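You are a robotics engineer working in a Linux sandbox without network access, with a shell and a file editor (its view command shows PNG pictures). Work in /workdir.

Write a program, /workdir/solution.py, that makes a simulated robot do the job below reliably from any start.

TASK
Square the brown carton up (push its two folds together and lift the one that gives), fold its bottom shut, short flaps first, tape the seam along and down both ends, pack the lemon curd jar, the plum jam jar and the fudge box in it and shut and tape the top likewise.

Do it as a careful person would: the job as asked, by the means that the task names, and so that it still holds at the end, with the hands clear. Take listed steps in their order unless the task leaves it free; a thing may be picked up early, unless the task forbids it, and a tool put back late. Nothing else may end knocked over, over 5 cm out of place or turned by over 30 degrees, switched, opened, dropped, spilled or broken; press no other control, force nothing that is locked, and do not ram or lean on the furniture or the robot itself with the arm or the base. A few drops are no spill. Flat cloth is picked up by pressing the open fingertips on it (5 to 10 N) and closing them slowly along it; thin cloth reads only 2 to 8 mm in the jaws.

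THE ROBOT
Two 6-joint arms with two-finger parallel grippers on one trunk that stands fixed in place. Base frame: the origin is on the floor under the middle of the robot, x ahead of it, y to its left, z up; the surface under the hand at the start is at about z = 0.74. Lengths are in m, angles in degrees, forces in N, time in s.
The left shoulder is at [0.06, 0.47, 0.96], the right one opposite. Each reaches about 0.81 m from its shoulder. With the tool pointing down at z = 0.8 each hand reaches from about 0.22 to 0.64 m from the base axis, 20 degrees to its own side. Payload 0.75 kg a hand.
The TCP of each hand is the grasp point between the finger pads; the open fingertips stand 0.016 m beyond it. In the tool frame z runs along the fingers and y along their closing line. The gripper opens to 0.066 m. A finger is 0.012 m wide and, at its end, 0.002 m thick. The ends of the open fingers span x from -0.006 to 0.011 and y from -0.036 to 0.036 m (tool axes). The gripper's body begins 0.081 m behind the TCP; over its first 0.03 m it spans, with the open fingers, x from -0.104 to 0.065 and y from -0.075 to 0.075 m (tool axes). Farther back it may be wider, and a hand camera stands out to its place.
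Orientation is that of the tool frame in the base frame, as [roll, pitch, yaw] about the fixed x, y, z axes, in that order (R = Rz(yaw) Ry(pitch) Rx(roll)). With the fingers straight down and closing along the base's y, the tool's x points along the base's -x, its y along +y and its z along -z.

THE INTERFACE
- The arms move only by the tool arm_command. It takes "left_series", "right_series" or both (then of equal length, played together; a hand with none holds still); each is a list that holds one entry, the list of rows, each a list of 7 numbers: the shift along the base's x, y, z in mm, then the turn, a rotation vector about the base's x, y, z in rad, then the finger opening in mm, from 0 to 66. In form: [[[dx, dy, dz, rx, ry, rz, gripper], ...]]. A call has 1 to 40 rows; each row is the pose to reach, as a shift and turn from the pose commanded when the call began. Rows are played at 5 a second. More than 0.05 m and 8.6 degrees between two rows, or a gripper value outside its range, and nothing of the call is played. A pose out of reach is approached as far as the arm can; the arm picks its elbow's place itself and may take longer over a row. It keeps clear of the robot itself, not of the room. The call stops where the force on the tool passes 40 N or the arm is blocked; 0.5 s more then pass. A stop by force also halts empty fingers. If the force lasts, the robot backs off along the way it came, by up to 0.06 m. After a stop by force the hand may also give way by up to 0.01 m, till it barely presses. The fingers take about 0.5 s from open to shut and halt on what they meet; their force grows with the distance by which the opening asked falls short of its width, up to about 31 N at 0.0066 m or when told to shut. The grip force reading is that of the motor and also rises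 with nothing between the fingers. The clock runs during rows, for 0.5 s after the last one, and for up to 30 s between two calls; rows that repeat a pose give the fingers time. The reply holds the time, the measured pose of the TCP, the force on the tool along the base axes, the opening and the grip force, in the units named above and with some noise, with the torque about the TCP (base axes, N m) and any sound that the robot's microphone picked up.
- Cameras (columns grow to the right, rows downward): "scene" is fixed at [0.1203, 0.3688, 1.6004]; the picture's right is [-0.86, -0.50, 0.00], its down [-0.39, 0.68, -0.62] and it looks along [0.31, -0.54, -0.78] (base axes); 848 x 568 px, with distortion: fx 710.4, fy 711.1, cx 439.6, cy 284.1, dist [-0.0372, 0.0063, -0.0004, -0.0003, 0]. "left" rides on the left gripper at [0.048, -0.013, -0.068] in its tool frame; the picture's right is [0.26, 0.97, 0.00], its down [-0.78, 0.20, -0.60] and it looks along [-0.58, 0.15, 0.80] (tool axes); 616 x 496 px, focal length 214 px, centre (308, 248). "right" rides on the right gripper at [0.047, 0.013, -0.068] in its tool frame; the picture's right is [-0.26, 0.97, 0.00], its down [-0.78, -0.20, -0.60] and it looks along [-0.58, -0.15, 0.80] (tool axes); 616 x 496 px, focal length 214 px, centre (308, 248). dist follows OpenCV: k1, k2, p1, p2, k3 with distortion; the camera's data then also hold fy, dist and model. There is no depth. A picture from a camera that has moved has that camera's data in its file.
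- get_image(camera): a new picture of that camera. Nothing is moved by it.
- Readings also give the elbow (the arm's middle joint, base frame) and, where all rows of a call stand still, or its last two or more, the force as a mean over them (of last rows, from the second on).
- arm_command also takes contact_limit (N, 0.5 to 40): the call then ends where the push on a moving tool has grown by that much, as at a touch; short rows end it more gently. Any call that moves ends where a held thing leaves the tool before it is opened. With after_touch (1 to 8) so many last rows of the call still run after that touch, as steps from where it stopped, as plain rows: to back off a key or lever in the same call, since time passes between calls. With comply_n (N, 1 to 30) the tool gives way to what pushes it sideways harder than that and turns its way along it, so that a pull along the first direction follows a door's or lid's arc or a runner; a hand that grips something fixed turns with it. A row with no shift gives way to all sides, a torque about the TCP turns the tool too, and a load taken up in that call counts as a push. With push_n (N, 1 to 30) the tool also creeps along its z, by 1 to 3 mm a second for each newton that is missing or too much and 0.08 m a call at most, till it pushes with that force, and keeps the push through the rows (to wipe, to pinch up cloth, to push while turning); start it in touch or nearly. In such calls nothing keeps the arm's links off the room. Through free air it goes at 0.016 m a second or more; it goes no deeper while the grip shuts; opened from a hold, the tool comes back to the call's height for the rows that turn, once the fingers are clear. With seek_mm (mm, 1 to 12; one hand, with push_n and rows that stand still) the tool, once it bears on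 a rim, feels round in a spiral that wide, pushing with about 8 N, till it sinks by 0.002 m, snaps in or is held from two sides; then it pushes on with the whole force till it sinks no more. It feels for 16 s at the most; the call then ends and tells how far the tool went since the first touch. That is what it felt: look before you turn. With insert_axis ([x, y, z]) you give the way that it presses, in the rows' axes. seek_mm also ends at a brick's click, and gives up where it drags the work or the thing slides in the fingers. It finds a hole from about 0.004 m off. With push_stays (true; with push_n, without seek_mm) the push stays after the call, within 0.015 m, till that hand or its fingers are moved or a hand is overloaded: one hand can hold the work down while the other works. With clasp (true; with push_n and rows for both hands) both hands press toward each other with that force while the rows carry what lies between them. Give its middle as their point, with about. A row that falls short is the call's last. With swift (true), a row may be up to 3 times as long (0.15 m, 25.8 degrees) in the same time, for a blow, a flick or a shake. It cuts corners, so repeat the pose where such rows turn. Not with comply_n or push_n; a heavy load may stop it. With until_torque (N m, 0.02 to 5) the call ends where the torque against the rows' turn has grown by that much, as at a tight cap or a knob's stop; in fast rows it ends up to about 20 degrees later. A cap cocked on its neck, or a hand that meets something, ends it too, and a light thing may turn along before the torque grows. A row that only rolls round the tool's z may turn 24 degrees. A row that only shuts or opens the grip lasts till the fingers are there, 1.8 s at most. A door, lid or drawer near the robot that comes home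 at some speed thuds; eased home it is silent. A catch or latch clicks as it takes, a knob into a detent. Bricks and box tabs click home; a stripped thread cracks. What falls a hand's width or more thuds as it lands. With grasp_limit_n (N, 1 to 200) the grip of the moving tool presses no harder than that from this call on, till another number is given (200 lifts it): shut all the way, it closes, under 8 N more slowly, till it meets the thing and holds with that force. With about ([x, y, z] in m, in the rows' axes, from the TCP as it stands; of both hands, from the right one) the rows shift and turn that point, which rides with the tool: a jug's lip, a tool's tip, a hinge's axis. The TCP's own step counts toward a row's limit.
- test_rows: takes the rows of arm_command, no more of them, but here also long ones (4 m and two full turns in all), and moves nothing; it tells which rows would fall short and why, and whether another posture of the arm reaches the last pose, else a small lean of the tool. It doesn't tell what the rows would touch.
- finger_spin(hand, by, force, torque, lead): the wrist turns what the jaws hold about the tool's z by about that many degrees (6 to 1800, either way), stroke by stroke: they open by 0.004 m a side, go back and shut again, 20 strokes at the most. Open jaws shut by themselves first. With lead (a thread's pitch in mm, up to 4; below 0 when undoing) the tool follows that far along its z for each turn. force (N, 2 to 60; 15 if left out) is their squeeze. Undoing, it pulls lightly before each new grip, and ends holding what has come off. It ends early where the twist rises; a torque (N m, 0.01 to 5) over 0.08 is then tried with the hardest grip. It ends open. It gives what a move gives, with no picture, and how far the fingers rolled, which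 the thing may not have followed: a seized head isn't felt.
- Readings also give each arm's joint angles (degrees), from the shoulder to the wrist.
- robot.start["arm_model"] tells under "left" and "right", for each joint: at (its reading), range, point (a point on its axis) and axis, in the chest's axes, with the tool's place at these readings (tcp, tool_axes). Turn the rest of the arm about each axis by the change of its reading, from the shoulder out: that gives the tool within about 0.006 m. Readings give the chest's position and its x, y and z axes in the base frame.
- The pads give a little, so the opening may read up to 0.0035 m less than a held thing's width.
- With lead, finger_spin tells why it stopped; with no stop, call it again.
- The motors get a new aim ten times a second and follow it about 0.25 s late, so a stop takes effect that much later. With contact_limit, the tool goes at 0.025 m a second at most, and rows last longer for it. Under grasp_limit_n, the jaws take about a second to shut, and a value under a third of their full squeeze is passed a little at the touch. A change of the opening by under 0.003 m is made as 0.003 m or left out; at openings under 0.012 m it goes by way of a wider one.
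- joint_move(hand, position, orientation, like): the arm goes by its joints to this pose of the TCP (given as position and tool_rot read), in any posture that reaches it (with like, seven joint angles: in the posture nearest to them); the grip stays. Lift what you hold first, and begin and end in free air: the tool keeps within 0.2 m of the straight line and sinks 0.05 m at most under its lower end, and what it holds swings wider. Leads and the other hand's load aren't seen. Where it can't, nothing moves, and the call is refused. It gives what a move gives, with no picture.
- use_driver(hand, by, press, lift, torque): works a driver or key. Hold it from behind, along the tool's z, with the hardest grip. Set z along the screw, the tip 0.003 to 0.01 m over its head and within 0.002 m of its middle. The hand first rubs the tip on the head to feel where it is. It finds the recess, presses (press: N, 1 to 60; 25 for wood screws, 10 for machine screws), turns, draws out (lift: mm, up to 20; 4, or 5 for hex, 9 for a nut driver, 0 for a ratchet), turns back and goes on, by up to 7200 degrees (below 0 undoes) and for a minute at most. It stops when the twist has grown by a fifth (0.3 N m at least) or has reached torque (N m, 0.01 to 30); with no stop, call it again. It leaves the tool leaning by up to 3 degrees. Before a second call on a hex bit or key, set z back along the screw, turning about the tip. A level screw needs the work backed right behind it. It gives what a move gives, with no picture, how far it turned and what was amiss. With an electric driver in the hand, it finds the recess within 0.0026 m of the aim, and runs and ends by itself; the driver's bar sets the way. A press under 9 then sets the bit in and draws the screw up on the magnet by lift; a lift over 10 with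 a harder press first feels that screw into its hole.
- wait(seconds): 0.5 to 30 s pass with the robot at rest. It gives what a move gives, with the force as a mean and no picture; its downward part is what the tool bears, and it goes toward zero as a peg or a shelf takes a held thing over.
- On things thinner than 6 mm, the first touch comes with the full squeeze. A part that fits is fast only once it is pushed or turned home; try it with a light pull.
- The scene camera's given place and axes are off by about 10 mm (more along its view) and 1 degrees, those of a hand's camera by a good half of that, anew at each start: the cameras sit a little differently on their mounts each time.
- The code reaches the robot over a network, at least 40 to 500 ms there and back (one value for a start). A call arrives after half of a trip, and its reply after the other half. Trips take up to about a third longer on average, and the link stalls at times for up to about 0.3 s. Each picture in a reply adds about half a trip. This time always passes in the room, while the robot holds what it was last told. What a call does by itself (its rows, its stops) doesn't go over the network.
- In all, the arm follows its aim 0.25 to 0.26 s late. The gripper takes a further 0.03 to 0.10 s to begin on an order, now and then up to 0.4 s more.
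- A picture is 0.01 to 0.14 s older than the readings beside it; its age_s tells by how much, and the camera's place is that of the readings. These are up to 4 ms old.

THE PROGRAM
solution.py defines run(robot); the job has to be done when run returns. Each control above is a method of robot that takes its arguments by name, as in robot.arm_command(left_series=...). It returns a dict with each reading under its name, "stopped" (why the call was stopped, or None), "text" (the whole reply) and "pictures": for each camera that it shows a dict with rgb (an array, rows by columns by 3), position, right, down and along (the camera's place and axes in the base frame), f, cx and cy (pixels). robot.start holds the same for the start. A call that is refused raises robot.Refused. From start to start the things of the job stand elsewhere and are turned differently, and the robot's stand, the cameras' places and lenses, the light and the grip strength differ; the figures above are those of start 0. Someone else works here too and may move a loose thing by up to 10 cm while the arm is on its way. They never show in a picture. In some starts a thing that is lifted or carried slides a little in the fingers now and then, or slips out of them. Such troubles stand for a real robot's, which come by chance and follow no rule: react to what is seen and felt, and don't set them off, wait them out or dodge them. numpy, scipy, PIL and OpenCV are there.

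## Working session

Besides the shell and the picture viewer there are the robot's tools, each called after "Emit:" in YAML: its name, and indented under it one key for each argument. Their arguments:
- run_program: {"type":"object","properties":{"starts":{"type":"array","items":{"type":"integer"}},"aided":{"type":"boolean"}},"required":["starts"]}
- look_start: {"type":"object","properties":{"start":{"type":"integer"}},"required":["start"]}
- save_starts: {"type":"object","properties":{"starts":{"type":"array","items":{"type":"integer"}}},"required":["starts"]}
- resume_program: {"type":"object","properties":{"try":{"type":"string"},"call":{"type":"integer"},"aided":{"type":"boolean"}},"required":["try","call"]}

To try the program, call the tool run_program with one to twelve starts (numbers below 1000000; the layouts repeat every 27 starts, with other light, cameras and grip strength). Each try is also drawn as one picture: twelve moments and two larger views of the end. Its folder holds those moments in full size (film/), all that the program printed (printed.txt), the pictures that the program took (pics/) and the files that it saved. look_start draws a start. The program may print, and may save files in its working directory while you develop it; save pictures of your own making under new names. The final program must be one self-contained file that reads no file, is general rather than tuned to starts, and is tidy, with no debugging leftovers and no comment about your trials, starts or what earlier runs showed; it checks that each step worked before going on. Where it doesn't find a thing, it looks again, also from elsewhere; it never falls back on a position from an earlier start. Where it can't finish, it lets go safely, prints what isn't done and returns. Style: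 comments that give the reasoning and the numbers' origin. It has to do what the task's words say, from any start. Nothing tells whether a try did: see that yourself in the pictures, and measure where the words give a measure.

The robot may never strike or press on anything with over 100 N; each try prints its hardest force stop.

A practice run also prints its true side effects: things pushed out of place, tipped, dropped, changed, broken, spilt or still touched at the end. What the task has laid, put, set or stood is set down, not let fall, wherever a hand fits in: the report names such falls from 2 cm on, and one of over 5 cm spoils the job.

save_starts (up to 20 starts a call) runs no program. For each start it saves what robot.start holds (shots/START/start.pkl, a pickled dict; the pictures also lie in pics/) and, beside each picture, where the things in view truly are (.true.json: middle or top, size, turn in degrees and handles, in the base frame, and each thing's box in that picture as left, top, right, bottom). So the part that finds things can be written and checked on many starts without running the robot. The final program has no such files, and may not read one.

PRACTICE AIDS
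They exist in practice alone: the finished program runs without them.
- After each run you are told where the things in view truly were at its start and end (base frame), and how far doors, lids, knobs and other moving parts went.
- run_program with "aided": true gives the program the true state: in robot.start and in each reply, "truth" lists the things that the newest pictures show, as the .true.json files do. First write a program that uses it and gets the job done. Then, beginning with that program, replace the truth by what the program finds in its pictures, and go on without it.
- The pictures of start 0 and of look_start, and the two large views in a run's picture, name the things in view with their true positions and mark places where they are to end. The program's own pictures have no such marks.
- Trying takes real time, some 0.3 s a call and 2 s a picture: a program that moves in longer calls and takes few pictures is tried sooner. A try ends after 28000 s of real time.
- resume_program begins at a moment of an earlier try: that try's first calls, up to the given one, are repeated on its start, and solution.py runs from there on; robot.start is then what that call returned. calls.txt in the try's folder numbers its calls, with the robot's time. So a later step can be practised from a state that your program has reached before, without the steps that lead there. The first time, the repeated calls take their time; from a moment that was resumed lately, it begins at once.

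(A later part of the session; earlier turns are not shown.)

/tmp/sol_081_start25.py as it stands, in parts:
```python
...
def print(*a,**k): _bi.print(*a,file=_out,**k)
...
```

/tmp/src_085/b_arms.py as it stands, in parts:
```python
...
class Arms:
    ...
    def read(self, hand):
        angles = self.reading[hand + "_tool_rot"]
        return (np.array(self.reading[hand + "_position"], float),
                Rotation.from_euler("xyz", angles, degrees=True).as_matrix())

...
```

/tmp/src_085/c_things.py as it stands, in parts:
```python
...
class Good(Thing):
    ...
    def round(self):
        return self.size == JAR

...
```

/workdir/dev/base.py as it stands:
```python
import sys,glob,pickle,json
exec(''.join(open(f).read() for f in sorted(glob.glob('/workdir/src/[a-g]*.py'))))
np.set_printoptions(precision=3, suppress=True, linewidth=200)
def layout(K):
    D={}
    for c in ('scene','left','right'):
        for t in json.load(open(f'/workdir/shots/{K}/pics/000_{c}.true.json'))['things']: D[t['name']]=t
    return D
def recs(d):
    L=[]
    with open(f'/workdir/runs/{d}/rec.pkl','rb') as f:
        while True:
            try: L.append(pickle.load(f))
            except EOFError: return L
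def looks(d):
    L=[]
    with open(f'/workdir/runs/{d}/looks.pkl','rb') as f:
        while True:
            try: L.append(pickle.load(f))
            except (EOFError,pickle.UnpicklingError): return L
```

View /workdir/runs/088_start13/film.png

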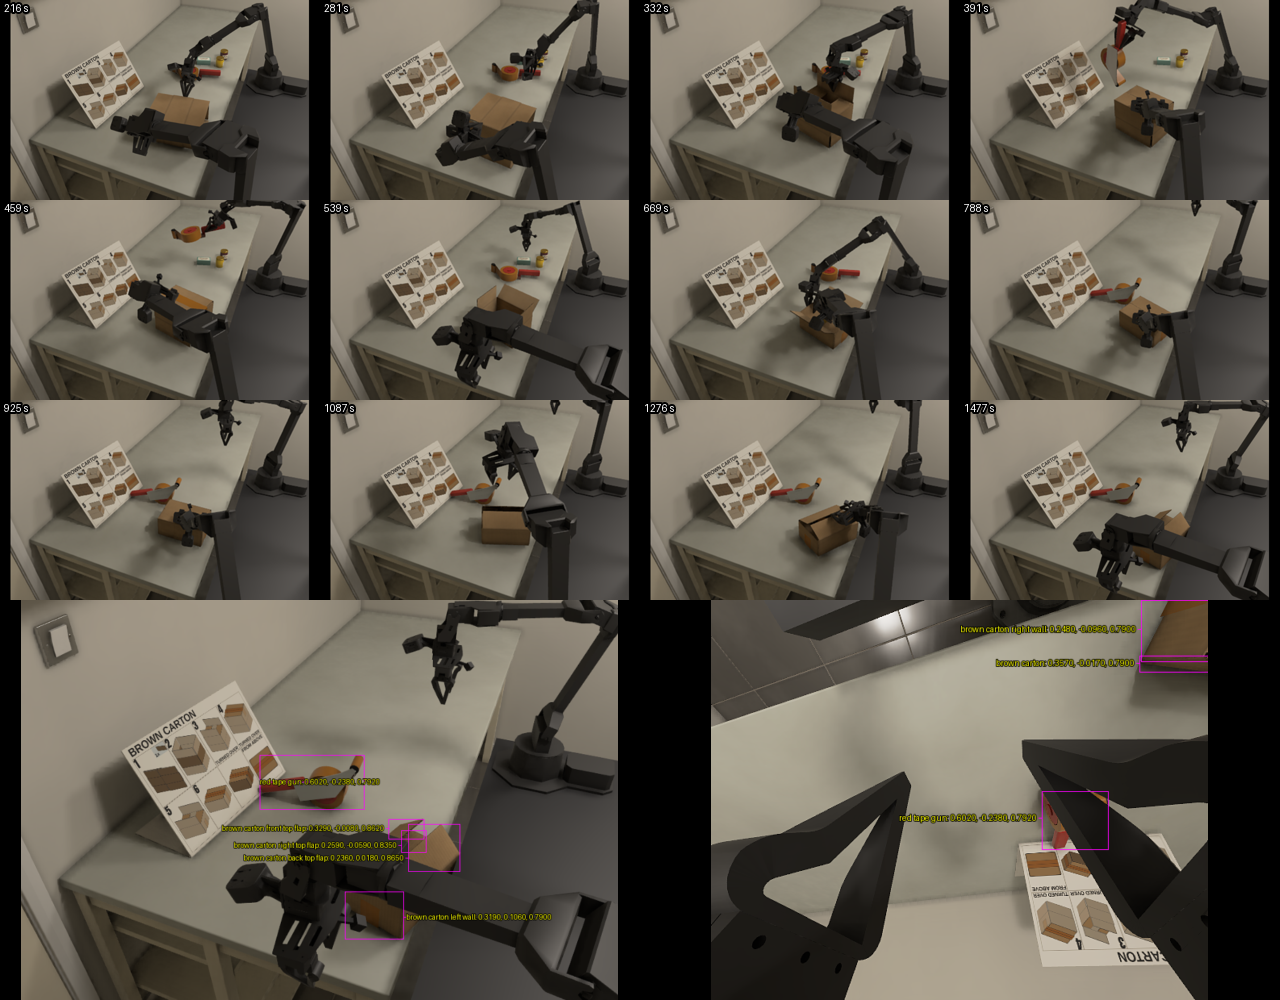

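```bash
cd /workdir && grep -a "TROUBLE.*left the tool" runs/0[6-8]*/out.txt | sed -e 's/stopped in.*//' -e 's/runs.//; s/.out.txt//' | cut -c1-130; cat src/g4_taper.py
```

```text
065_start11:[163] TROUBLE in ['crease', 'crease_bottom', 'work'] 763 
073_start0:[16] TROUBLE in ['pick', 'move_good', 'clear_goods'] 1055 
082_start29:[320] TROUBLE in ['pick', 'pack', 'pack_and_close'] 1110 
082_start30:[290] TROUBLE in ['pick', 'pack', 'pack_and_close'] 1110 
082_start36:[51] TROUBLE in ['put', 'move_good', 'clear_goods'] 1121 
084_start9:[82] TROUBLE in ['pick', 'move_good', 'clear_goods'] 1156 
088_start13:[403] TROUBLE in ['bring_gun', 'lay_strip', 'tape'] 1800 


class Taper(Folder):
    """Works the tape gun with the right hand while the left one keeps the flaps down. The roller's
    place is given along the seam, from its middle, and by its height above the carton's top."""

    WALL = (LENGTH + CARD) / 2 + ROLLER_RADIUS    # how far along the roller is on an end wall
    home = None    # where the gun lay
    top = lead = lean = 0

    @staticmethod
    def gun_pose(gun, lean, skew):
        axes = about(Z, gun.yaw + skew)
        return gun.centre + gun.axes @ GUN_GRIP, axes @ frame(X * sind(lean) - Z * cosd(lean), -Y)

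    def gun_way(self, gun):
        """How far the tool leans toward the roller, and is turned off the handle's line.

        Lifted, the gun's weight turns it in the pads until it hangs 47 degrees from the fingers.
        So they lean as near to that as the wrist and the camera's mount (40 degrees) allow.
        """
        def score(way):
            pose = self.gun_pose(gun, *way)
            return min(self.arms.comfort("right", pose, raised(pose, 0.04)), 12) + way[0] / 10 - abs(way[1]) / 3
        return max(itertools.product(range(10, 41, 5), (0, -5, 5, -10, 10)), key=score)

    def over_gun(self, pose, height):
        """A pose above the gun, with the wrist on the same side of straight as for the grip."""
        def tipped(angle):
            return pose[0] + height * Z, about(-pose[1][:, 1], angle) @ pose[1]
        return tipped(max(range(0, 31, 5), key=lambda a: min(self.arms.comfort("right", tipped(a)), 12) - a / 100))

    def fetch_gun(self):
        """Takes the gun by the front of its handle."""
        arms, eyes = self.arms, self.eyes
        arms.swing(right=(*self.over_gun(self.gun_pose(eyes.gun, *self.gun_way(eyes.gun)), 0.15), 56))
        way = self.gun_way(eyes.gun_on_table())
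        arms.swing(right=raised(self.gun_pose(eyes.gun, *way), 0.04))
        pose = self.gun_pose(eyes.gun_on_table(), *way)
        arms.settle(right=raised(pose, 0.035))
        arms.shift(0.08, right=-0.035 * Z)
        arms.settle(1, right=pose)
        # A light grip lets the gun turn all the way now, rather than later on the carton.
        arms.grip("right", 15)
        if not self.has_gun:
            raise Trouble("the fingers missed the gun's handle")
        # Laid down, the gun comes to rest up to 0.02 m off; that is not let add up.
        if not self.home or np.linalg.norm(eyes.gun.centre - self.home.centre) > 0.035:
            self.home = eyes.gun
        arms.go(0.1, right=raised(pose, 0.04))
        arms.swing(right=self.over_gun(pose, 0.14))
        arms.grip("right")
        arms.swing(right=self.over_gun(pose, 0.28))
        hanging = about(Y, -47) @ np.diag([1, -1, -1])
        eyes.gun_grip = hanging @ -GUN_GRIP + 0.01 * X, hanging
        eyes.gun_in_hand()

    def return_gun(self):
        """Lays the gun down where it was: the roller first, then the handle."""
        arms, eyes = self.arms, self.eyes
        pose = self.gun_pose(self.home, *self.gun_way(self.home))
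        arms.error["right"] = 0 * Z, np.eye(3)
        arms.swing(right=swung("right", arms.aim("right"), yaw_of(pose[0] - shoulder("right"))))
        arms.swing(right=self.over_gun(pose, 0.28))
        arms.swing(right=raised(pose, 0.04))
        arms.set_down("right", 0.04)
        arms.release("right", 50)
        eyes.gun = self.home
        arms.shift(0.1, right=0.046 * Z)
        arms.swing(right=self.over_gun(pose, 0.15))
        eyes.gun_on_table()

    def rolling(self, along, height, lean, push=0.0, press=0.0, aside=0.0):
        """The pose that has the roller's axis at a place in the seam's plane and the handle
        leaning toward the robot, with the gun's weight and a force at the roller made up for."""
        box, (offset, turn) = self.eyes.carton, self.eyes.gun_grip
        roller = level(box.centre, self.top + height) + along * box.u + aside * box.n
        ahead = box.u * sind(lean) - Z * cosd(lean)
        axes = np.column_stack([ahead, np.cross(-box.n, ahead), -box.n])
        centre = roller - axes @ ROLLER
        R = axes @ turn.T
        p, force = centre - R @ offset, push * box.u - press * Z
        moment = np.cross(roller - p, force) + np.cross(centre - p, GUN_WEIGHT * Z)
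        R = from_vector(box.n * (moment @ box.n) / PAD_STIFFNESS) @ R
        return loaded("right", p, R, force + GUN_WEIGHT * Z, moment)

    def roller(self):
        """Where the roller's axis is: along the seam, aside of it and above it."""
        box, (offset, turn), (p, R) = self.eyes.carton, self.eyes.gun_grip, self.arms.pose("right")
        return box.axes.T @ (p + R @ (offset + turn @ ROLLER) - level(box.centre, self.top))

    def roll(self, along, height, lean, push=0.0, press=0.0):
        """One step. The joints' friction leaves the roller up to 0.008 m off, now this way and now
        that; only what it strays aside beyond half of that is steered against."""
        self.lean = lean
        self.arms.go(0.04, right=self.rolling(along, height, lean, push, press, self.lead))
        aside = self.roller()[1]
        self.lead = np.clip(self.lead - 0.6 * (aside - np.clip(aside, -0.002, 0.002)), -0.01, 0.01)
        return self.roller()

    def hold_seam(self):
        """Brings the left fingertips onto the seam, from wherever they are."""
        arms = self.arms
        if np.linalg.norm(arms.pose("left")[0] - self.on_seam(self.top, 0, 0)[0]) > 0.03:
            arms.rise(self.top + 0.07, ["left"])
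            arms.swing(left=self.on_seam(self.top, 0.06, 0))
        arms.go(0.08, left=self.on_seam(self.top))

    def bring_gun(self):
        """Brings the roller before the left camera, to see where it truly is."""
        arms, eyes = self.arms, self.eyes
        eyes.box(eyes.carton.state, "left")
        # The gun is turned to its work out on the right, where it meets nothing.
        beside = self.rolling(0.06, 0.05, 10, aside=-0.12)
        arms.swing(right=swung("right", beside, -10))
        arms.swing(right=beside)
        eyes.gun_in_hand()
        self.lead, self.lean = 0, 10
        arms.go(0.1, right=self.rolling(0.04, 0.05, 10))
        for height in (0.03, 0.022, 0.016):
            self.roll(0.025, height, 10)
            miss = eyes.roller()
            if miss is not None:
                return arms.correct("right", miss)
        raise Trouble("the gun's roller is not to be seen")

    def start_strip(self):
        """Up the far wall and onto the top, as far as the left hand allows. Tape is laid from
        about 3 N on; the forces here have room for what the joints' friction takes of them."""
        self.roll(self.WALL + 0.02, 0.03, 10)
        self.roll(self.WALL + 0.016, -0.058, 10)
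        self.roll(self.WALL, -0.058, 10, -2)
        self.arms.sounds.clear()
        for height in (-0.05, -0.03, -0.012):
            wall = self.roll(self.WALL, height, 10, -5)[0]
        if "rip" not in self.arms.sounds:
            raise Trouble("the tape does not take on the far wall")
        # Pushed on like that, the roller would leap 0.04 m along the top. So the push is taken
        # off as soon as the wall gives way, and the roller is lifted round the edge.
        for height in np.arange(-0.004, 0.03, 0.004):
            along, _, reached = self.roll(self.WALL, height, 10, -5)
            if reached > (0 if along < wall - 0.003 else ROLLER_RADIUS):
                break
        for height in height + np.arange(0.008, 0.035, 0.005):
            if self.roll(self.WALL - 0.006, height, 10, -1.5)[2] > ROLLER_RADIUS + 0.003:
                break
        for along in np.arange(0.092, 0.06, -0.006):
            if self.roll(along, height, 10)[0] < 0.094:
                break
        for along, lean in ((along - 0.004, 12), (0.065, 18), (0.04, 25)):
            if self.roll(along, ROLLER_RADIUS, lean, 0, 7)[2] < 0.003:
                raise Trouble("the roller has not come onto the carton's top")

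    def finish_strip(self):
        """On along the seam and down the near wall, where the tape is cut."""
        arms, top = self.arms, self.top
        # The tape now holds the flaps, so the left hand can get off the seam.
        arms.go(0.08, left=[self.on_seam(top, 0.02, 0), self.across(top, 0.02, 0.02, 28),
                            self.across(top, 0.02, 0, 28, press=14)])
        # Leaning by 54 degrees, the gun's side plate clears the edge till the roller is 0.06 m down.
        for along, lean in ((0.01, 32), (-0.02, 38), (-0.05, 44), (-0.075, 49), (-0.09, 52)):
            rolled = self.roll(along, ROLLER_RADIUS, lean, 0, 7)[2]
        if all(self.roll(along, ROLLER_RADIUS, 54, 0, 5.5)[2] > rolled - 0.004
               for along in np.arange(-0.105, -0.15, -0.006)):
            raise Trouble("the roller does not come to the carton's near edge")
        # It drops off the edge, and has to be well below that before it is pushed onto the wall.
        for height in np.arange(-0.02, -0.05, -0.007):
            reached = self.roll(-self.WALL - 0.006, height, 54)[2]
            if reached < -0.008:
                break
        for height in np.linspace(height - 0.004, height - reached - 0.05, 4):
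            if self.roll(-self.WALL, height, 54, 5)[0] > 0.04 - self.WALL:
                raise Trouble("the roller has missed the near wall")
        # Tipping the gun toward the wall brings the blade onto the tape.
        arms.sounds.clear()
        for lean in (42, 36, 30, 24):
            self.roll(-self.WALL, height + 0.012, lean, 3)
            if "snap" in arms.sounds:
                break

    def lift_gun(self):
        """Takes the roller off the carton, from wherever it is, and out to the right."""
        arms = self.arms
        along, aside, height = self.roller()
        if aside > -0.08:
            if height < 0.005 and abs(along) > 0.08:
                along = np.sign(along) * (self.WALL + 0.04)
                arms.go(0.08, right=self.rolling(along, height, self.lean))
            arms.go(0.08, right=self.rolling(along, 0.08, self.lean))
            arms.go(0.12, right=self.rolling(np.clip(along, -0.05, 0.06), 0.12, min(self.lean, 30), aside=-0.2))

    @property
    def has_gun(self):
        return self.arms.holding["right"] and 15 < self.arms.width("right") < 28

    def put_gun_away(self):
        """Also after a trouble: the gun may be anywhere on its way, or out of the fingers."""
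        arms = self.arms
        if self.has_gun and arms.pose("right")[0][2] > 0.83:
            self.lift_gun()
            self.return_gun()
        elif self.has_gun:
            arms.set_down("right", arms.pose("right")[0][2] - GUN_HEIGHT)
        arms.error["right"] = 0 * Z, np.eye(3)
        arms.release("right", 56)
        arms.rise(0.9, ["right"])

    def lay_strip(self):
        """One strip: up the far wall, along the seam and down the near wall. The left hand stays
        on the flaps through any trouble, since they would spring open."""
        for tries_left in range(4, -1, -1):
            try:
                self.hold_seam()
                if not self.has_gun:
                    self.fetch_gun()
                self.bring_gun()
                self.start_strip()
                self.finish_strip()
                break
            except Trouble as trouble:
                if not tries_left:
                    raise
                print("Once more, since", trouble)
                self.put_gun_away()
                self.eyes.look_for_gun()
        self.lift_gun()
        self.arms.go(left=[self.across(self.top, 0.02, 0.04, 28), self.across(self.top, -0.05, 0.13, 30)])
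        self.return_gun()

    def strip_whole(self):
        """Looks at the carton from both ends: is there tape all along the seam and down them?"""
        arms, eyes, box = self.arms, self.eyes, self.eyes.carton
        over = level(box.centre, self.top + 0.08)
        arms.swing(left=(over - 0.18 * box.u, slanted(box.u, 75, False), 66),
                   right=(over + 0.2 * box.u - 0.1 * box.n, frame(box.n - 1.2 * box.u - Z, -box.n - 0.8 * box.u), 66))
        eyes.box(box.state, "left", "right", steady=False)
        return eyes.strip(self.top).min() > 0.3

    def tape(self, top):
        """Lays a strip, and up to two more over it while it is not seen to be whole."""
        self.top = top + 0.002
        for _ in range(3):
            self.lay_strip()
            if self.strip_whole():
                return True
            self.arms.rise(1.04)
            self.eyes.look_for_gun()
        return False
```

```bash
cd /workdir && cat > /tmp/q.py <<'E'
exec(open('/workdir/dev/base.py').read())
R=recs('088_start13')
for i in list(range(200,208))+list(range(396,405)):
    n,kw,r=R[i]
    g=[t for t in r.get('truth',[]) if 'gun' in t['name']]
    if n!='arm_command': print(i,n,g and (g[0]['centre'],g[0]['yaw'],g[0]['tilt'])); continue
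    print(i,r['time'],len(kw.get('right_series',[[]])[0]),np.round(r['right_position'],3),np.round(r['right_tool_rot']),np.round(r['right_wrist_force']),r['right_gripper_width'],r['right_finger_force'],kw.get('grasp_limit_n'),g and (g[0]['centre'],g[0]['yaw'],g[0]['tilt']))
print(R[403][2]['text'])
rows=np.array(R[403][1]['right_series'][0]); print(np.round(rows[:12],2))
E
python3 /tmp/q.py; ls -d runs/0[6-8]*_start* | wc -l; grep -al "STRIP" runs/0[6-8]*/out.txt | wc -l
```

```text
200 369.8 4 [ 0.424 -0.582  0.898] [178. -36.  15.] [  0.  -1. -10.] 0.0218 14.8 None ([0.472, -0.547, 0.888], 15.0, 17)
201 371.1 3 [ 0.424 -0.583  0.899] [178. -36.  15.] [  1.  -0. -10.] 0.0218 29.4 200 ([0.472, -0.547, 0.889], 15.0, 17)
202 372.7 4 [ 0.431 -0.582  1.037] [179. -38.  15.] [ 2. -0. -9.] 0.0218 29.6 None ([0.475, -0.547, 1.025], 15.0, 17)
203 get_image ([0.475, -0.548, 1.025], 15.0, 17)
204 get_image ([0.475, -0.548, 1.025], 15.0, 17)
205 380.1 28 [ 0.504 -0.487  1.173] [-165.   38. -140.] [ -6.   1. -10.] 0.0218 29.4 None ([0.516, -0.509, 1.124], -55.0, 90)
206 382.5 8 [ 0.417 -0.201  1.173] [-165.   38. -100.] [ 0.  2. -3.] 0.0218 29.9 None ([0.441, -0.215, 1.125], -13.0, 91)
207 get_image ([0.441, -0.215, 1.125], -13.0, 91)
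396 717.9 3 [ 0.426 -0.577  0.8  ] [180. -35.  16.] [ 6. -4. -9.] 0.0218 14.1 None ([0.479, -0.541, 0.798], 17.0, 11)
397 719.5 4 [ 0.431 -0.576  0.899] [179. -36.  16.] [  1.   0. -10.] 0.0218 13.2 None ([0.478, -0.539, 0.889], 17.0, 16)
398 720.8 3 [ 0.43  -0.576  0.899] [179. -36.  16.] [  2.  -0. -10.] 0.0218 29.7 200 ([0.478, -0.539, 0.889], 17.0, 17)
399 722.4 4 [ 0.442 -0.576  1.04 ] [180. -38.  16.] [ 1. -0. -9.] 0.0218 29.6 None ([0.486, -0.54, 1.029], 17.0, 16)
400 get_image ([0.486, -0.54, 1.029], 17.0, 16)
401 get_image ([0.486, -0.54, 1.029], 17.0, 16)
402 729.8 28 [ 0.484 -0.492  1.092] [-164.   38. -145.] [ 0. -1. -7.] 0.0218 29.7 None ([0.494, -0.514, 1.042], -63.0, 90)
403 732.7 8 [ 0.404 -0.217  1.101] [-162.   39. -103.] [-2.  0. -1.] 0.0 23.1 None ([0.602, -0.238, 0.792], -174.0, 90)
404 734.2 3 [ 0.404 -0.217  1.101] [-162.   38. -103.] [-0.  1. -2.] 0.0564 0.2 None ([0.602, -0.238, 0.792], -174.0, 90)
time: 732.7
left_position: [0.3541, -0.0668, 0.8556]
left_tool_rot: [175.1, -62.9, -75.6]
left_wrist_force: [0.7, -0.2, 2.2]
left_moment: [0.14, -0.08, 0.08]
left_gripper_width: 0.0649
left_finger_force: 0.0
left_joint angles: [53.5, 38.8, 0.0, 95.6, 119.2, 28.2, 46.8]
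left_elbow: [0.1989, 0.281, 1.1559]
right_position: [0.4044, -0.2168, 1.1012]
right_tool_rot: [-162.2, 38.6, -103.1]
right_wrist_force: [-2.2, 0.2, -1.0]
right_moment: [-0.02, -0.22, -0.07]
right_gripper_width: 0.0
right_finger_force: 23.1
right_joint angles: [30.4, -11.3, 0.0, 104.3, 17.2, 48.1, -47.3]
right_elbow: [0.06, -0.47, 1.2661]
right joints allow a turn about the tool's z of: [220.0, -120.0]
chest position: [-0.0001, 0.0001, 0.9601]
chest axes: [[1.0, 0.0, 0.0001], [0.0, 1.0, 0.0], [-0.0001, 0.0, 1.0]]
heard: thud
stopped in row 8 (right hand): the held thing left the tool; the commanded pose is now the measured one
[[ -1.17  37.06   0.     0.    -0.     0.09   0.  ]
 [ -2.34  74.11   0.     0.    -0.     0.18   0.  ]
 [ -9.99 110.39   0.01   0.    -0.     0.26   0.  ]
 [-17.64 146.67   0.01   0.    -0.     0.35   0.  ]
 [-31.54 181.05   0.01   0.    -0.     0.44   0.  ]
 [-45.43 215.42   0.02   0.    -0.     0.53   0.  ]
 [-65.13 246.83   0.02   0.    -0.     0.62   0.  ]
 [-84.84 278.24   0.02   0.    -0.     0.7    0.  ]]
74
24
```

```bash
cd /workdir && cat src/e_shapes.py src/g3_folder.py
```

```text
# ---------------------------------------------------------------- the things' shapes
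# Each is a function of x, y, yaw and further values, as Fit and search take them.

CORNERS = np.array(list(itertools.product((-0.5, 0.5), repeat=3)))
RING = np.array([heading(yaw) for yaw in range(0, 360, 15)])


def block(middle, *edges):
    return middle + CORNERS @ np.array(edges)


def drum(x, y, radius, bottom, top):
    """An upright cylinder."""
    return np.vstack([(x, y, z) + radius * RING for z in (bottom, top)])


def placed(parts, centre, axes):
    return [centre + part @ axes.T for part in parts]


def finger_shape(_):
    """The last 0.028 m of the open fingers, in tool axes."""
    return [("dark", [np.array([(x, side * y, 0.016) for x in (-0.0024, 0.0075) for y in (0.033, 0.0347)]
                               + [(x, side * y, -0.012) for x in (-0.0122, 0.0128) for y in (0.0357, 0.048)])
                      for side in (-1, 1)], [])]


def jar_shape(values, foot=TABLE):
    """The lid. The glass below it has no clear outline."""
    x, y, _ = values
    return [("gold", [drum(x, y, JAR[0] / 2, foot + 0.052, foot + JAR[2])], [drum(x, y, 0.028, foot, foot + 0.05)])]


def lying_jar_shape(values, foot=TABLE):
    """The lid and the contents together. Their colour fades 1 mm inside the glass."""
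    x, y, yaw = values
    jar = drum(0, 0, JAR[0] / 2 - 0.001, 0.001 - JAR[2] / 2, JAR[2] / 2 - 0.001)
    return [("jar", placed([jar], np.array([x, y, foot + JAR[0] / 2]), about(Z, yaw) @ about(Y, 90)), [])]


def fudge_shape(values, foot=TABLE):
    x, y, yaw = values
    return [("teal", [block((x, y, foot + FUDGE[2] / 2), *(about(Z, yaw) * FUDGE).T)], [])]


SHAPES = {FUDGE: fudge_shape, JAR: jar_shape, LYING_JAR: lying_jar_shape}


def gun_layers(centre, axes):
    """The roll and the handle, whose edges are rounded by 3 mm; and the red hub on the roll."""
    handle = np.array([(x, GUN_GRIP[1] + a * y, b * z) for x in (-0.1535, -0.03)
                       for y, z in ((0.01, 0.013), (0.007, 0.016)) for a in (-1, 1) for b in (-1, 1)])
    run = np.vstack([drum(*ROLLER[:2], 0.015, -0.028, 0.028), drum(*ROLL, 0.046, -TAPE / 2, TAPE / 2)])
    roll, hub = drum(*ROLL, 0.0527, -TAPE / 2, TAPE / 2), drum(*ROLL, 0.0364, TAPE / 2 - 0.001, TAPE / 2)
    handle, run, roll, hub = placed([handle, run, roll, hub], centre, axes)
    return [("gun", [roll, handle], [run]), ("red", [hub], [])]


def roller_layers(centre, axes):
    """The tape where it comes from the roll and goes round the roller, which it meets at 212
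    degrees from the gun's x. It is cut into flat pieces; what lies beyond is left unsaid."""
    path = [ROLLER + ROLLER_RADIUS * heading(yaw) for yaw in range(212, 333, 30)]
    path = [path[0] + run * heading(122) for run in (0.11, 0.025)] + path
    hiding, *pieces = placed([block((a + b) / 2, b - a, TAPE * Z, 0.0001 * np.cross(unit(b - a), Z))
                              for a, b in zip(path, path[1:])], centre, axes)
    return [("tape", pieces, [hiding])]


def gun_shape(values):
    x, y, yaw = values
    return gun_layers(np.array([x, y, GUN_HEIGHT]), about(Z, yaw))


def carton_parts(angle, upper, lower):
    """Four walls and eight flaps, about the walls' middle. `angle` is that between a long and a
    short wall. The flaps' angles, inward, are given for the right, far, left and near side."""
    parts, slant = [], heading(angle)
    for side, (along, length, reach, half) in enumerate(
            [(X, LENGTH, -WIDTH * slant, WALL / 2), (slant, WIDTH, LENGTH * X, WALL / 2 - CARD),
             (-X, LENGTH, WIDTH * slant, WALL / 2), (-slant, WIDTH, -LENGTH * X, WALL / 2 - CARD)]):
        out = np.array([along[1], -along[0], 0])
        middle = (reach + CARD * out) / 2
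        parts.append(block(middle, length * along, CARD * out, 2 * half * Z))
        for up, fold in ((Z, upper[side]), (-Z, lower[side])):
            way, face = up * cosd(fold) - out * sind(fold), out * cosd(fold) + up * sind(fold)
            parts.append(block(middle + half * up + FLAP / 2 * way, (length - SLOTS[side % 2]) * along,
                               CARD * face, FLAP * way))
    return parts


OPEN, CREASED, SHUT, SPREAD = (0, 0, 0, 0), (0, 94, 0, 94), (90, 94, 90, 94), (-55, 0, -55, 0)
# For each state of the carton: how it is turned from standing, its walls' angle, and its upper
# and lower flaps' angles.
STATES = {"flat": (about(X, 90), 2, OPEN, OPEN), "lying": (about(X, 90), 88, OPEN, OPEN),
          "bottom up": (np.eye(3), 90, OPEN, OPEN), "creased": (np.eye(3), 90, CREASED, OPEN),
          "bottom ajar": (np.eye(3), 90, (50, 94, 50, 94), OPEN),
          "bottom shut": (np.eye(3), 90, SHUT, OPEN), "on end": (about(Y, -90), 90, SHUT, OPEN),
          "upright": (np.eye(3), 90, OPEN, SHUT), "spread": (np.eye(3), 90, SPREAD, SHUT),
          "half shut": (np.eye(3), 90, (-55, 94, -55, 85), SHUT), "shut": (np.eye(3), 90, SHUT, SHUT)}


def carton_shape(state):
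    """Its further values are the walls' angle and the upper flaps' angles."""
    def shape(values):
        x, y, yaw, angle, *upper = values
        turn = about(Z, yaw) @ STATES[state][0] @ about(Z, 90 - angle if state == "on end" else 0)
        parts = placed(carton_parts(angle, upper, STATES[state][3]), 0, turn)
        return [("card", placed(parts, np.array([x, y, TABLE - min(part[:, 2].min() for part in parts)]), np.eye(3)), [])]
    return shape


class Folder(Worker):
    """Folds the flaps. A fingertip's place is given as s, inward from a flap's hinge, and its
    height above that; its force as a push inward and a press down."""

    @staticmethod
    def fold_arc(moment, angles=(0, 20, 45, 70, 90), radii=(0.056,) * 5):
        """Places and forces of a fingertip that folds a flap."""
        return [(r * sind(a), r * cosd(a) + 0.002, (moment / r * min(1, a / 20) + 1) * cosd(a),
                 (moment / r + 2) * sind(a)) for a, r in zip(angles, radii)]

    def creasing(self, hand, top, inward, s, height, opening=66, push=0.0, press=0.0):
        """The inner fingertip at a short flap, the other one behind it. The tool leans along the
        hinge as far as the arm needs to reach."""
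        box = self.eyes.carton
        R = frame(-Z + 0.18 * inward + (0.15 if top == BOTTOM_UP else 0.55) * box.n, -box.u)
        point = level(box.centre, top - CARD + height) + (s - LENGTH / 2) * inward
        tip = TIP + Y * np.sign(R[:, 1] @ inward) * opening / 2000
        return (*touching(hand, point, R, tip, push * inward - press * Z), opening)

    def crease(self, top, ends, holding=None):
        """Folds short flaps down and pinches them against their walls, so that they stay shut
        by themselves: a long flap jams on one that has sprung back by more than 9 degrees.

        `ends` gives each creasing hand's way into the carton. `holding(s, height, push, press)`
        is the left hand's pose where it folds the other flap just level and keeps it there.
        """
        arms = self.arms

        def poses(s, height, push=0.0, press=0.0, opening=66):
            return {hand: self.creasing(hand, top, inward, s, height, opening, push, press)
                    for hand, inward in ends.items()}

        way = [(-0.025, 0.055, 0, 0)] + self.fold_arc(SHORT_MOMENT, radii=(0.055,) * 3 + (0.052, 0.045))
        arms.go(0.07, **together([dict(poses(*step), **({"left": holding(*step)} if holding else {}))
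                                  for step in way]))
        arms.go(0.06, **poses(0.042, -0.028, press=6, opening=60))
        for s, opening in ((0.03, 40), (0.02, 26), (0.014, 19), (0.01, 14)):
            arms.go(0.03, hold=1, **poses(s, -0.028, press=6, opening=opening))
        arms.go(0.08, **poses(0.04, -0.022, press=4, opening=60))
        arms.go(0.15, **together([poses(0.04, 0.04), poses(-0.03, 0.11)]))

    def crease_bottom(self):
        def ends():
            return {hand: side * self.eyes.carton.u for hand, side in SIDE.items()}
        self.arms.swing(**{hand: self.creasing(hand, BOTTOM_UP, inward, -0.04, 0.11) for hand, inward in ends().items()})
        self.eyes.box("bottom up", "left", "right")
        self.crease(BOTTOM_UP, ends())
        self.eyes.box("creased", "left", "right")

    def across(self, top, s, height, dip, push=0.0, press=0.0, yaw=0):
        """The left fingertips, side by side, at the left long flap. They stay on the near half of
        the carton, since the tape starts at the far end."""
        box = self.eyes.carton
        point = level(box.centre, top + height) + ((WIDTH + CARD) / 2 - s) * box.n - 0.04 * box.u
        R = slanted(about(Z, yaw) @ -box.n, dip, True)
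        return (*touching("left", point, R, EDGE, -push * box.n - press * Z), 50 + yaw / 2)

    def on_seam(self, top, height=0.0, press=12):
        """One left fingertip on each long flap, and the camera looking along the seam."""
        return self.across(top, (WIDTH + CARD) / 2 + 0.004, height, 28, press=press, yaw=30)

    def straddling(self, top, along, s, height, push=0.0, press=0.0):
        """The right hand's upper fingertip at the right long flap. When that flap is shut, the
        lower one lies on the wall and backs the carton against the left hand."""
        box = self.eyes.carton
        point = level(box.centre, top + height) + (s - (WIDTH + CARD) / 2) * box.n + along * box.u
        R = frame(box.n * cosd(50) - Z * sind(50), box.n)
        return (*touching("right", point, R, TIP + 0.033 * Y, push * box.n - press * Z), 66)

    def take_over_seam(self, top, along):
        """With both long flaps down, the left hand slides on over the seam and keeps them so."""
        self.arms.go(0.08, left=[self.across(top, 0.058, 0.008, 28, press=3), self.on_seam(top, 0.008, 3),
                                 self.on_seam(top, 0.002)])
        self.arms.go(right=[self.straddling(top, along, 0.02, 0.03), self.straddling(top, along, -0.06, 0.11)])

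    def shut_bottom(self):
        """Both long flaps are folded at once, since the empty carton would tip under one push."""
        arms, top = self.arms, BOTTOM_UP
        arms.swing(left=self.across(top, -0.07, 0.1, 35), right=self.straddling(top, -0.04, -0.06, 0.11))
        self.eyes.box(self.eyes.carton.state, "left", "right")
        for way in ([(-0.03, 0.06, 0, 0)], self.fold_arc(LONG_MOMENT, radii=(0.058, 0.059, 0.061, 0.057, 0.054))):
            arms.go(0.06, left=[self.across(top, s, height, 35, push, press) for s, height, push, press in way],
                    right=[self.straddling(top, -0.04, *step) for step in way])
        self.take_over_seam(top, -0.04)
        self.eyes.box("bottom shut", "left", "right")

    def spreading(self, s, height, push=0.0, press=0.0):
        """Each hand's outer fingertip at a long top flap; here s and the push count outward."""
        box, poses = self.eyes.carton, {}
        for hand, side in SIDE.items():
            R = frame(-Z + (0.45 * box.u - 0.55 * box.n if hand == "left" else 0.3 * box.n), box.n)
            point = level(box.centre, UPRIGHT + height) + (WIDTH / 2 + s) * side * box.n - 0.02 * box.u
            poses[hand] = (*touching(hand, point, R, TIP - 0.033 * side * Y, push * side * box.n - press * Z), 66)
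        return poses

    def spread_long_flaps(self):
        """Folds both long top flaps outward at once; they rest 55 degrees out, which lets the
        gripper's camera and mount come down far enough to set the goods on the floor."""
        self.arms.swing(**self.spreading(-0.02, 0.14))
        self.eyes.box("upright", "left", "right")
        way = [(-0.02, 0.11), (-0.02, 0.055)] + self.fold_arc(LONG_MOMENT, (0, 20, 45, 70, 90, 105), (0.055,) * 6)
        way += [(0.055, 0.01), (0.04, 0.05), (0.03, 0.15)]
        self.arms.go(0.08, **together([self.spreading(*step) for step in way]))
        self.eyes.box("spread", "left", "right")

    def shut_top(self):
        """The goods leave room to crease only the far short flap; the left hand keeps the near one
        down, one fingertip by its hinge, until the right long flap lies over both."""
        arms, eyes, top = self.arms, self.eyes, UPRIGHT

        def holding(s, height, push=0.0, press=0.0):
            box = eyes.carton
            point = level(box.centre, top - CARD + height) + (1.2 * s - LENGTH / 2) * box.u + 0.035 * box.n
            return (*touching("left", point, slanted(-box.n, 70, True), EDGE - 0.024 * Y,
                              push * box.u - 1.5 * press * Z), 44)

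        arms.swing(**self.spreading(0.03, 0.15))
        eyes.box(eyes.carton.state, "left", "right")
        arms.swing(left=holding(-0.035, 0.14), right=self.creasing("right", top, -eyes.carton.u, -0.04, 0.14))
        self.crease(top, {"right": -eyes.carton.u}, holding)
        arms.swing(right=self.straddling(top, 0.02, -0.1, 0.12))
        eyes.box("half shut", "right")
        lead_in = [(-0.095, 0.025, 0, 0), (-0.045, 0.042, 2, 0)]
        way = lead_in + self.fold_arc(LONG_MOMENT, radii=(0.058, 0.059, 0.061, 0.055, 0.05))
        arms.go(0.06, right=[self.straddling(top, 0.02, *step) for step in way])
        arms.go(left=[holding(0.045, 0.04), holding(0.045, 0.14)])
        # The right hand pushes back as hard as the left one pushes: where the carton gives way,
        # the fingertip comes down too near the hinge to fold the flap.
        arms.swing(left=self.across(top, -0.115, 0.1, 35))
        way = lead_in + self.fold_arc(LONG_MOMENT, radii=(0.058, 0.059, 0.061, 0.061, 0.058))
        arms.go(0.06, left=[self.across(top, s, height, 35, push, press) for s, height, push, press in way],
                right=[self.straddling(top, 0.02, 0.05, 0.002, step[2], 7) for step in way])
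        self.take_over_seam(top, 0.02)
        eyes.box("shut", "left", "right")
```

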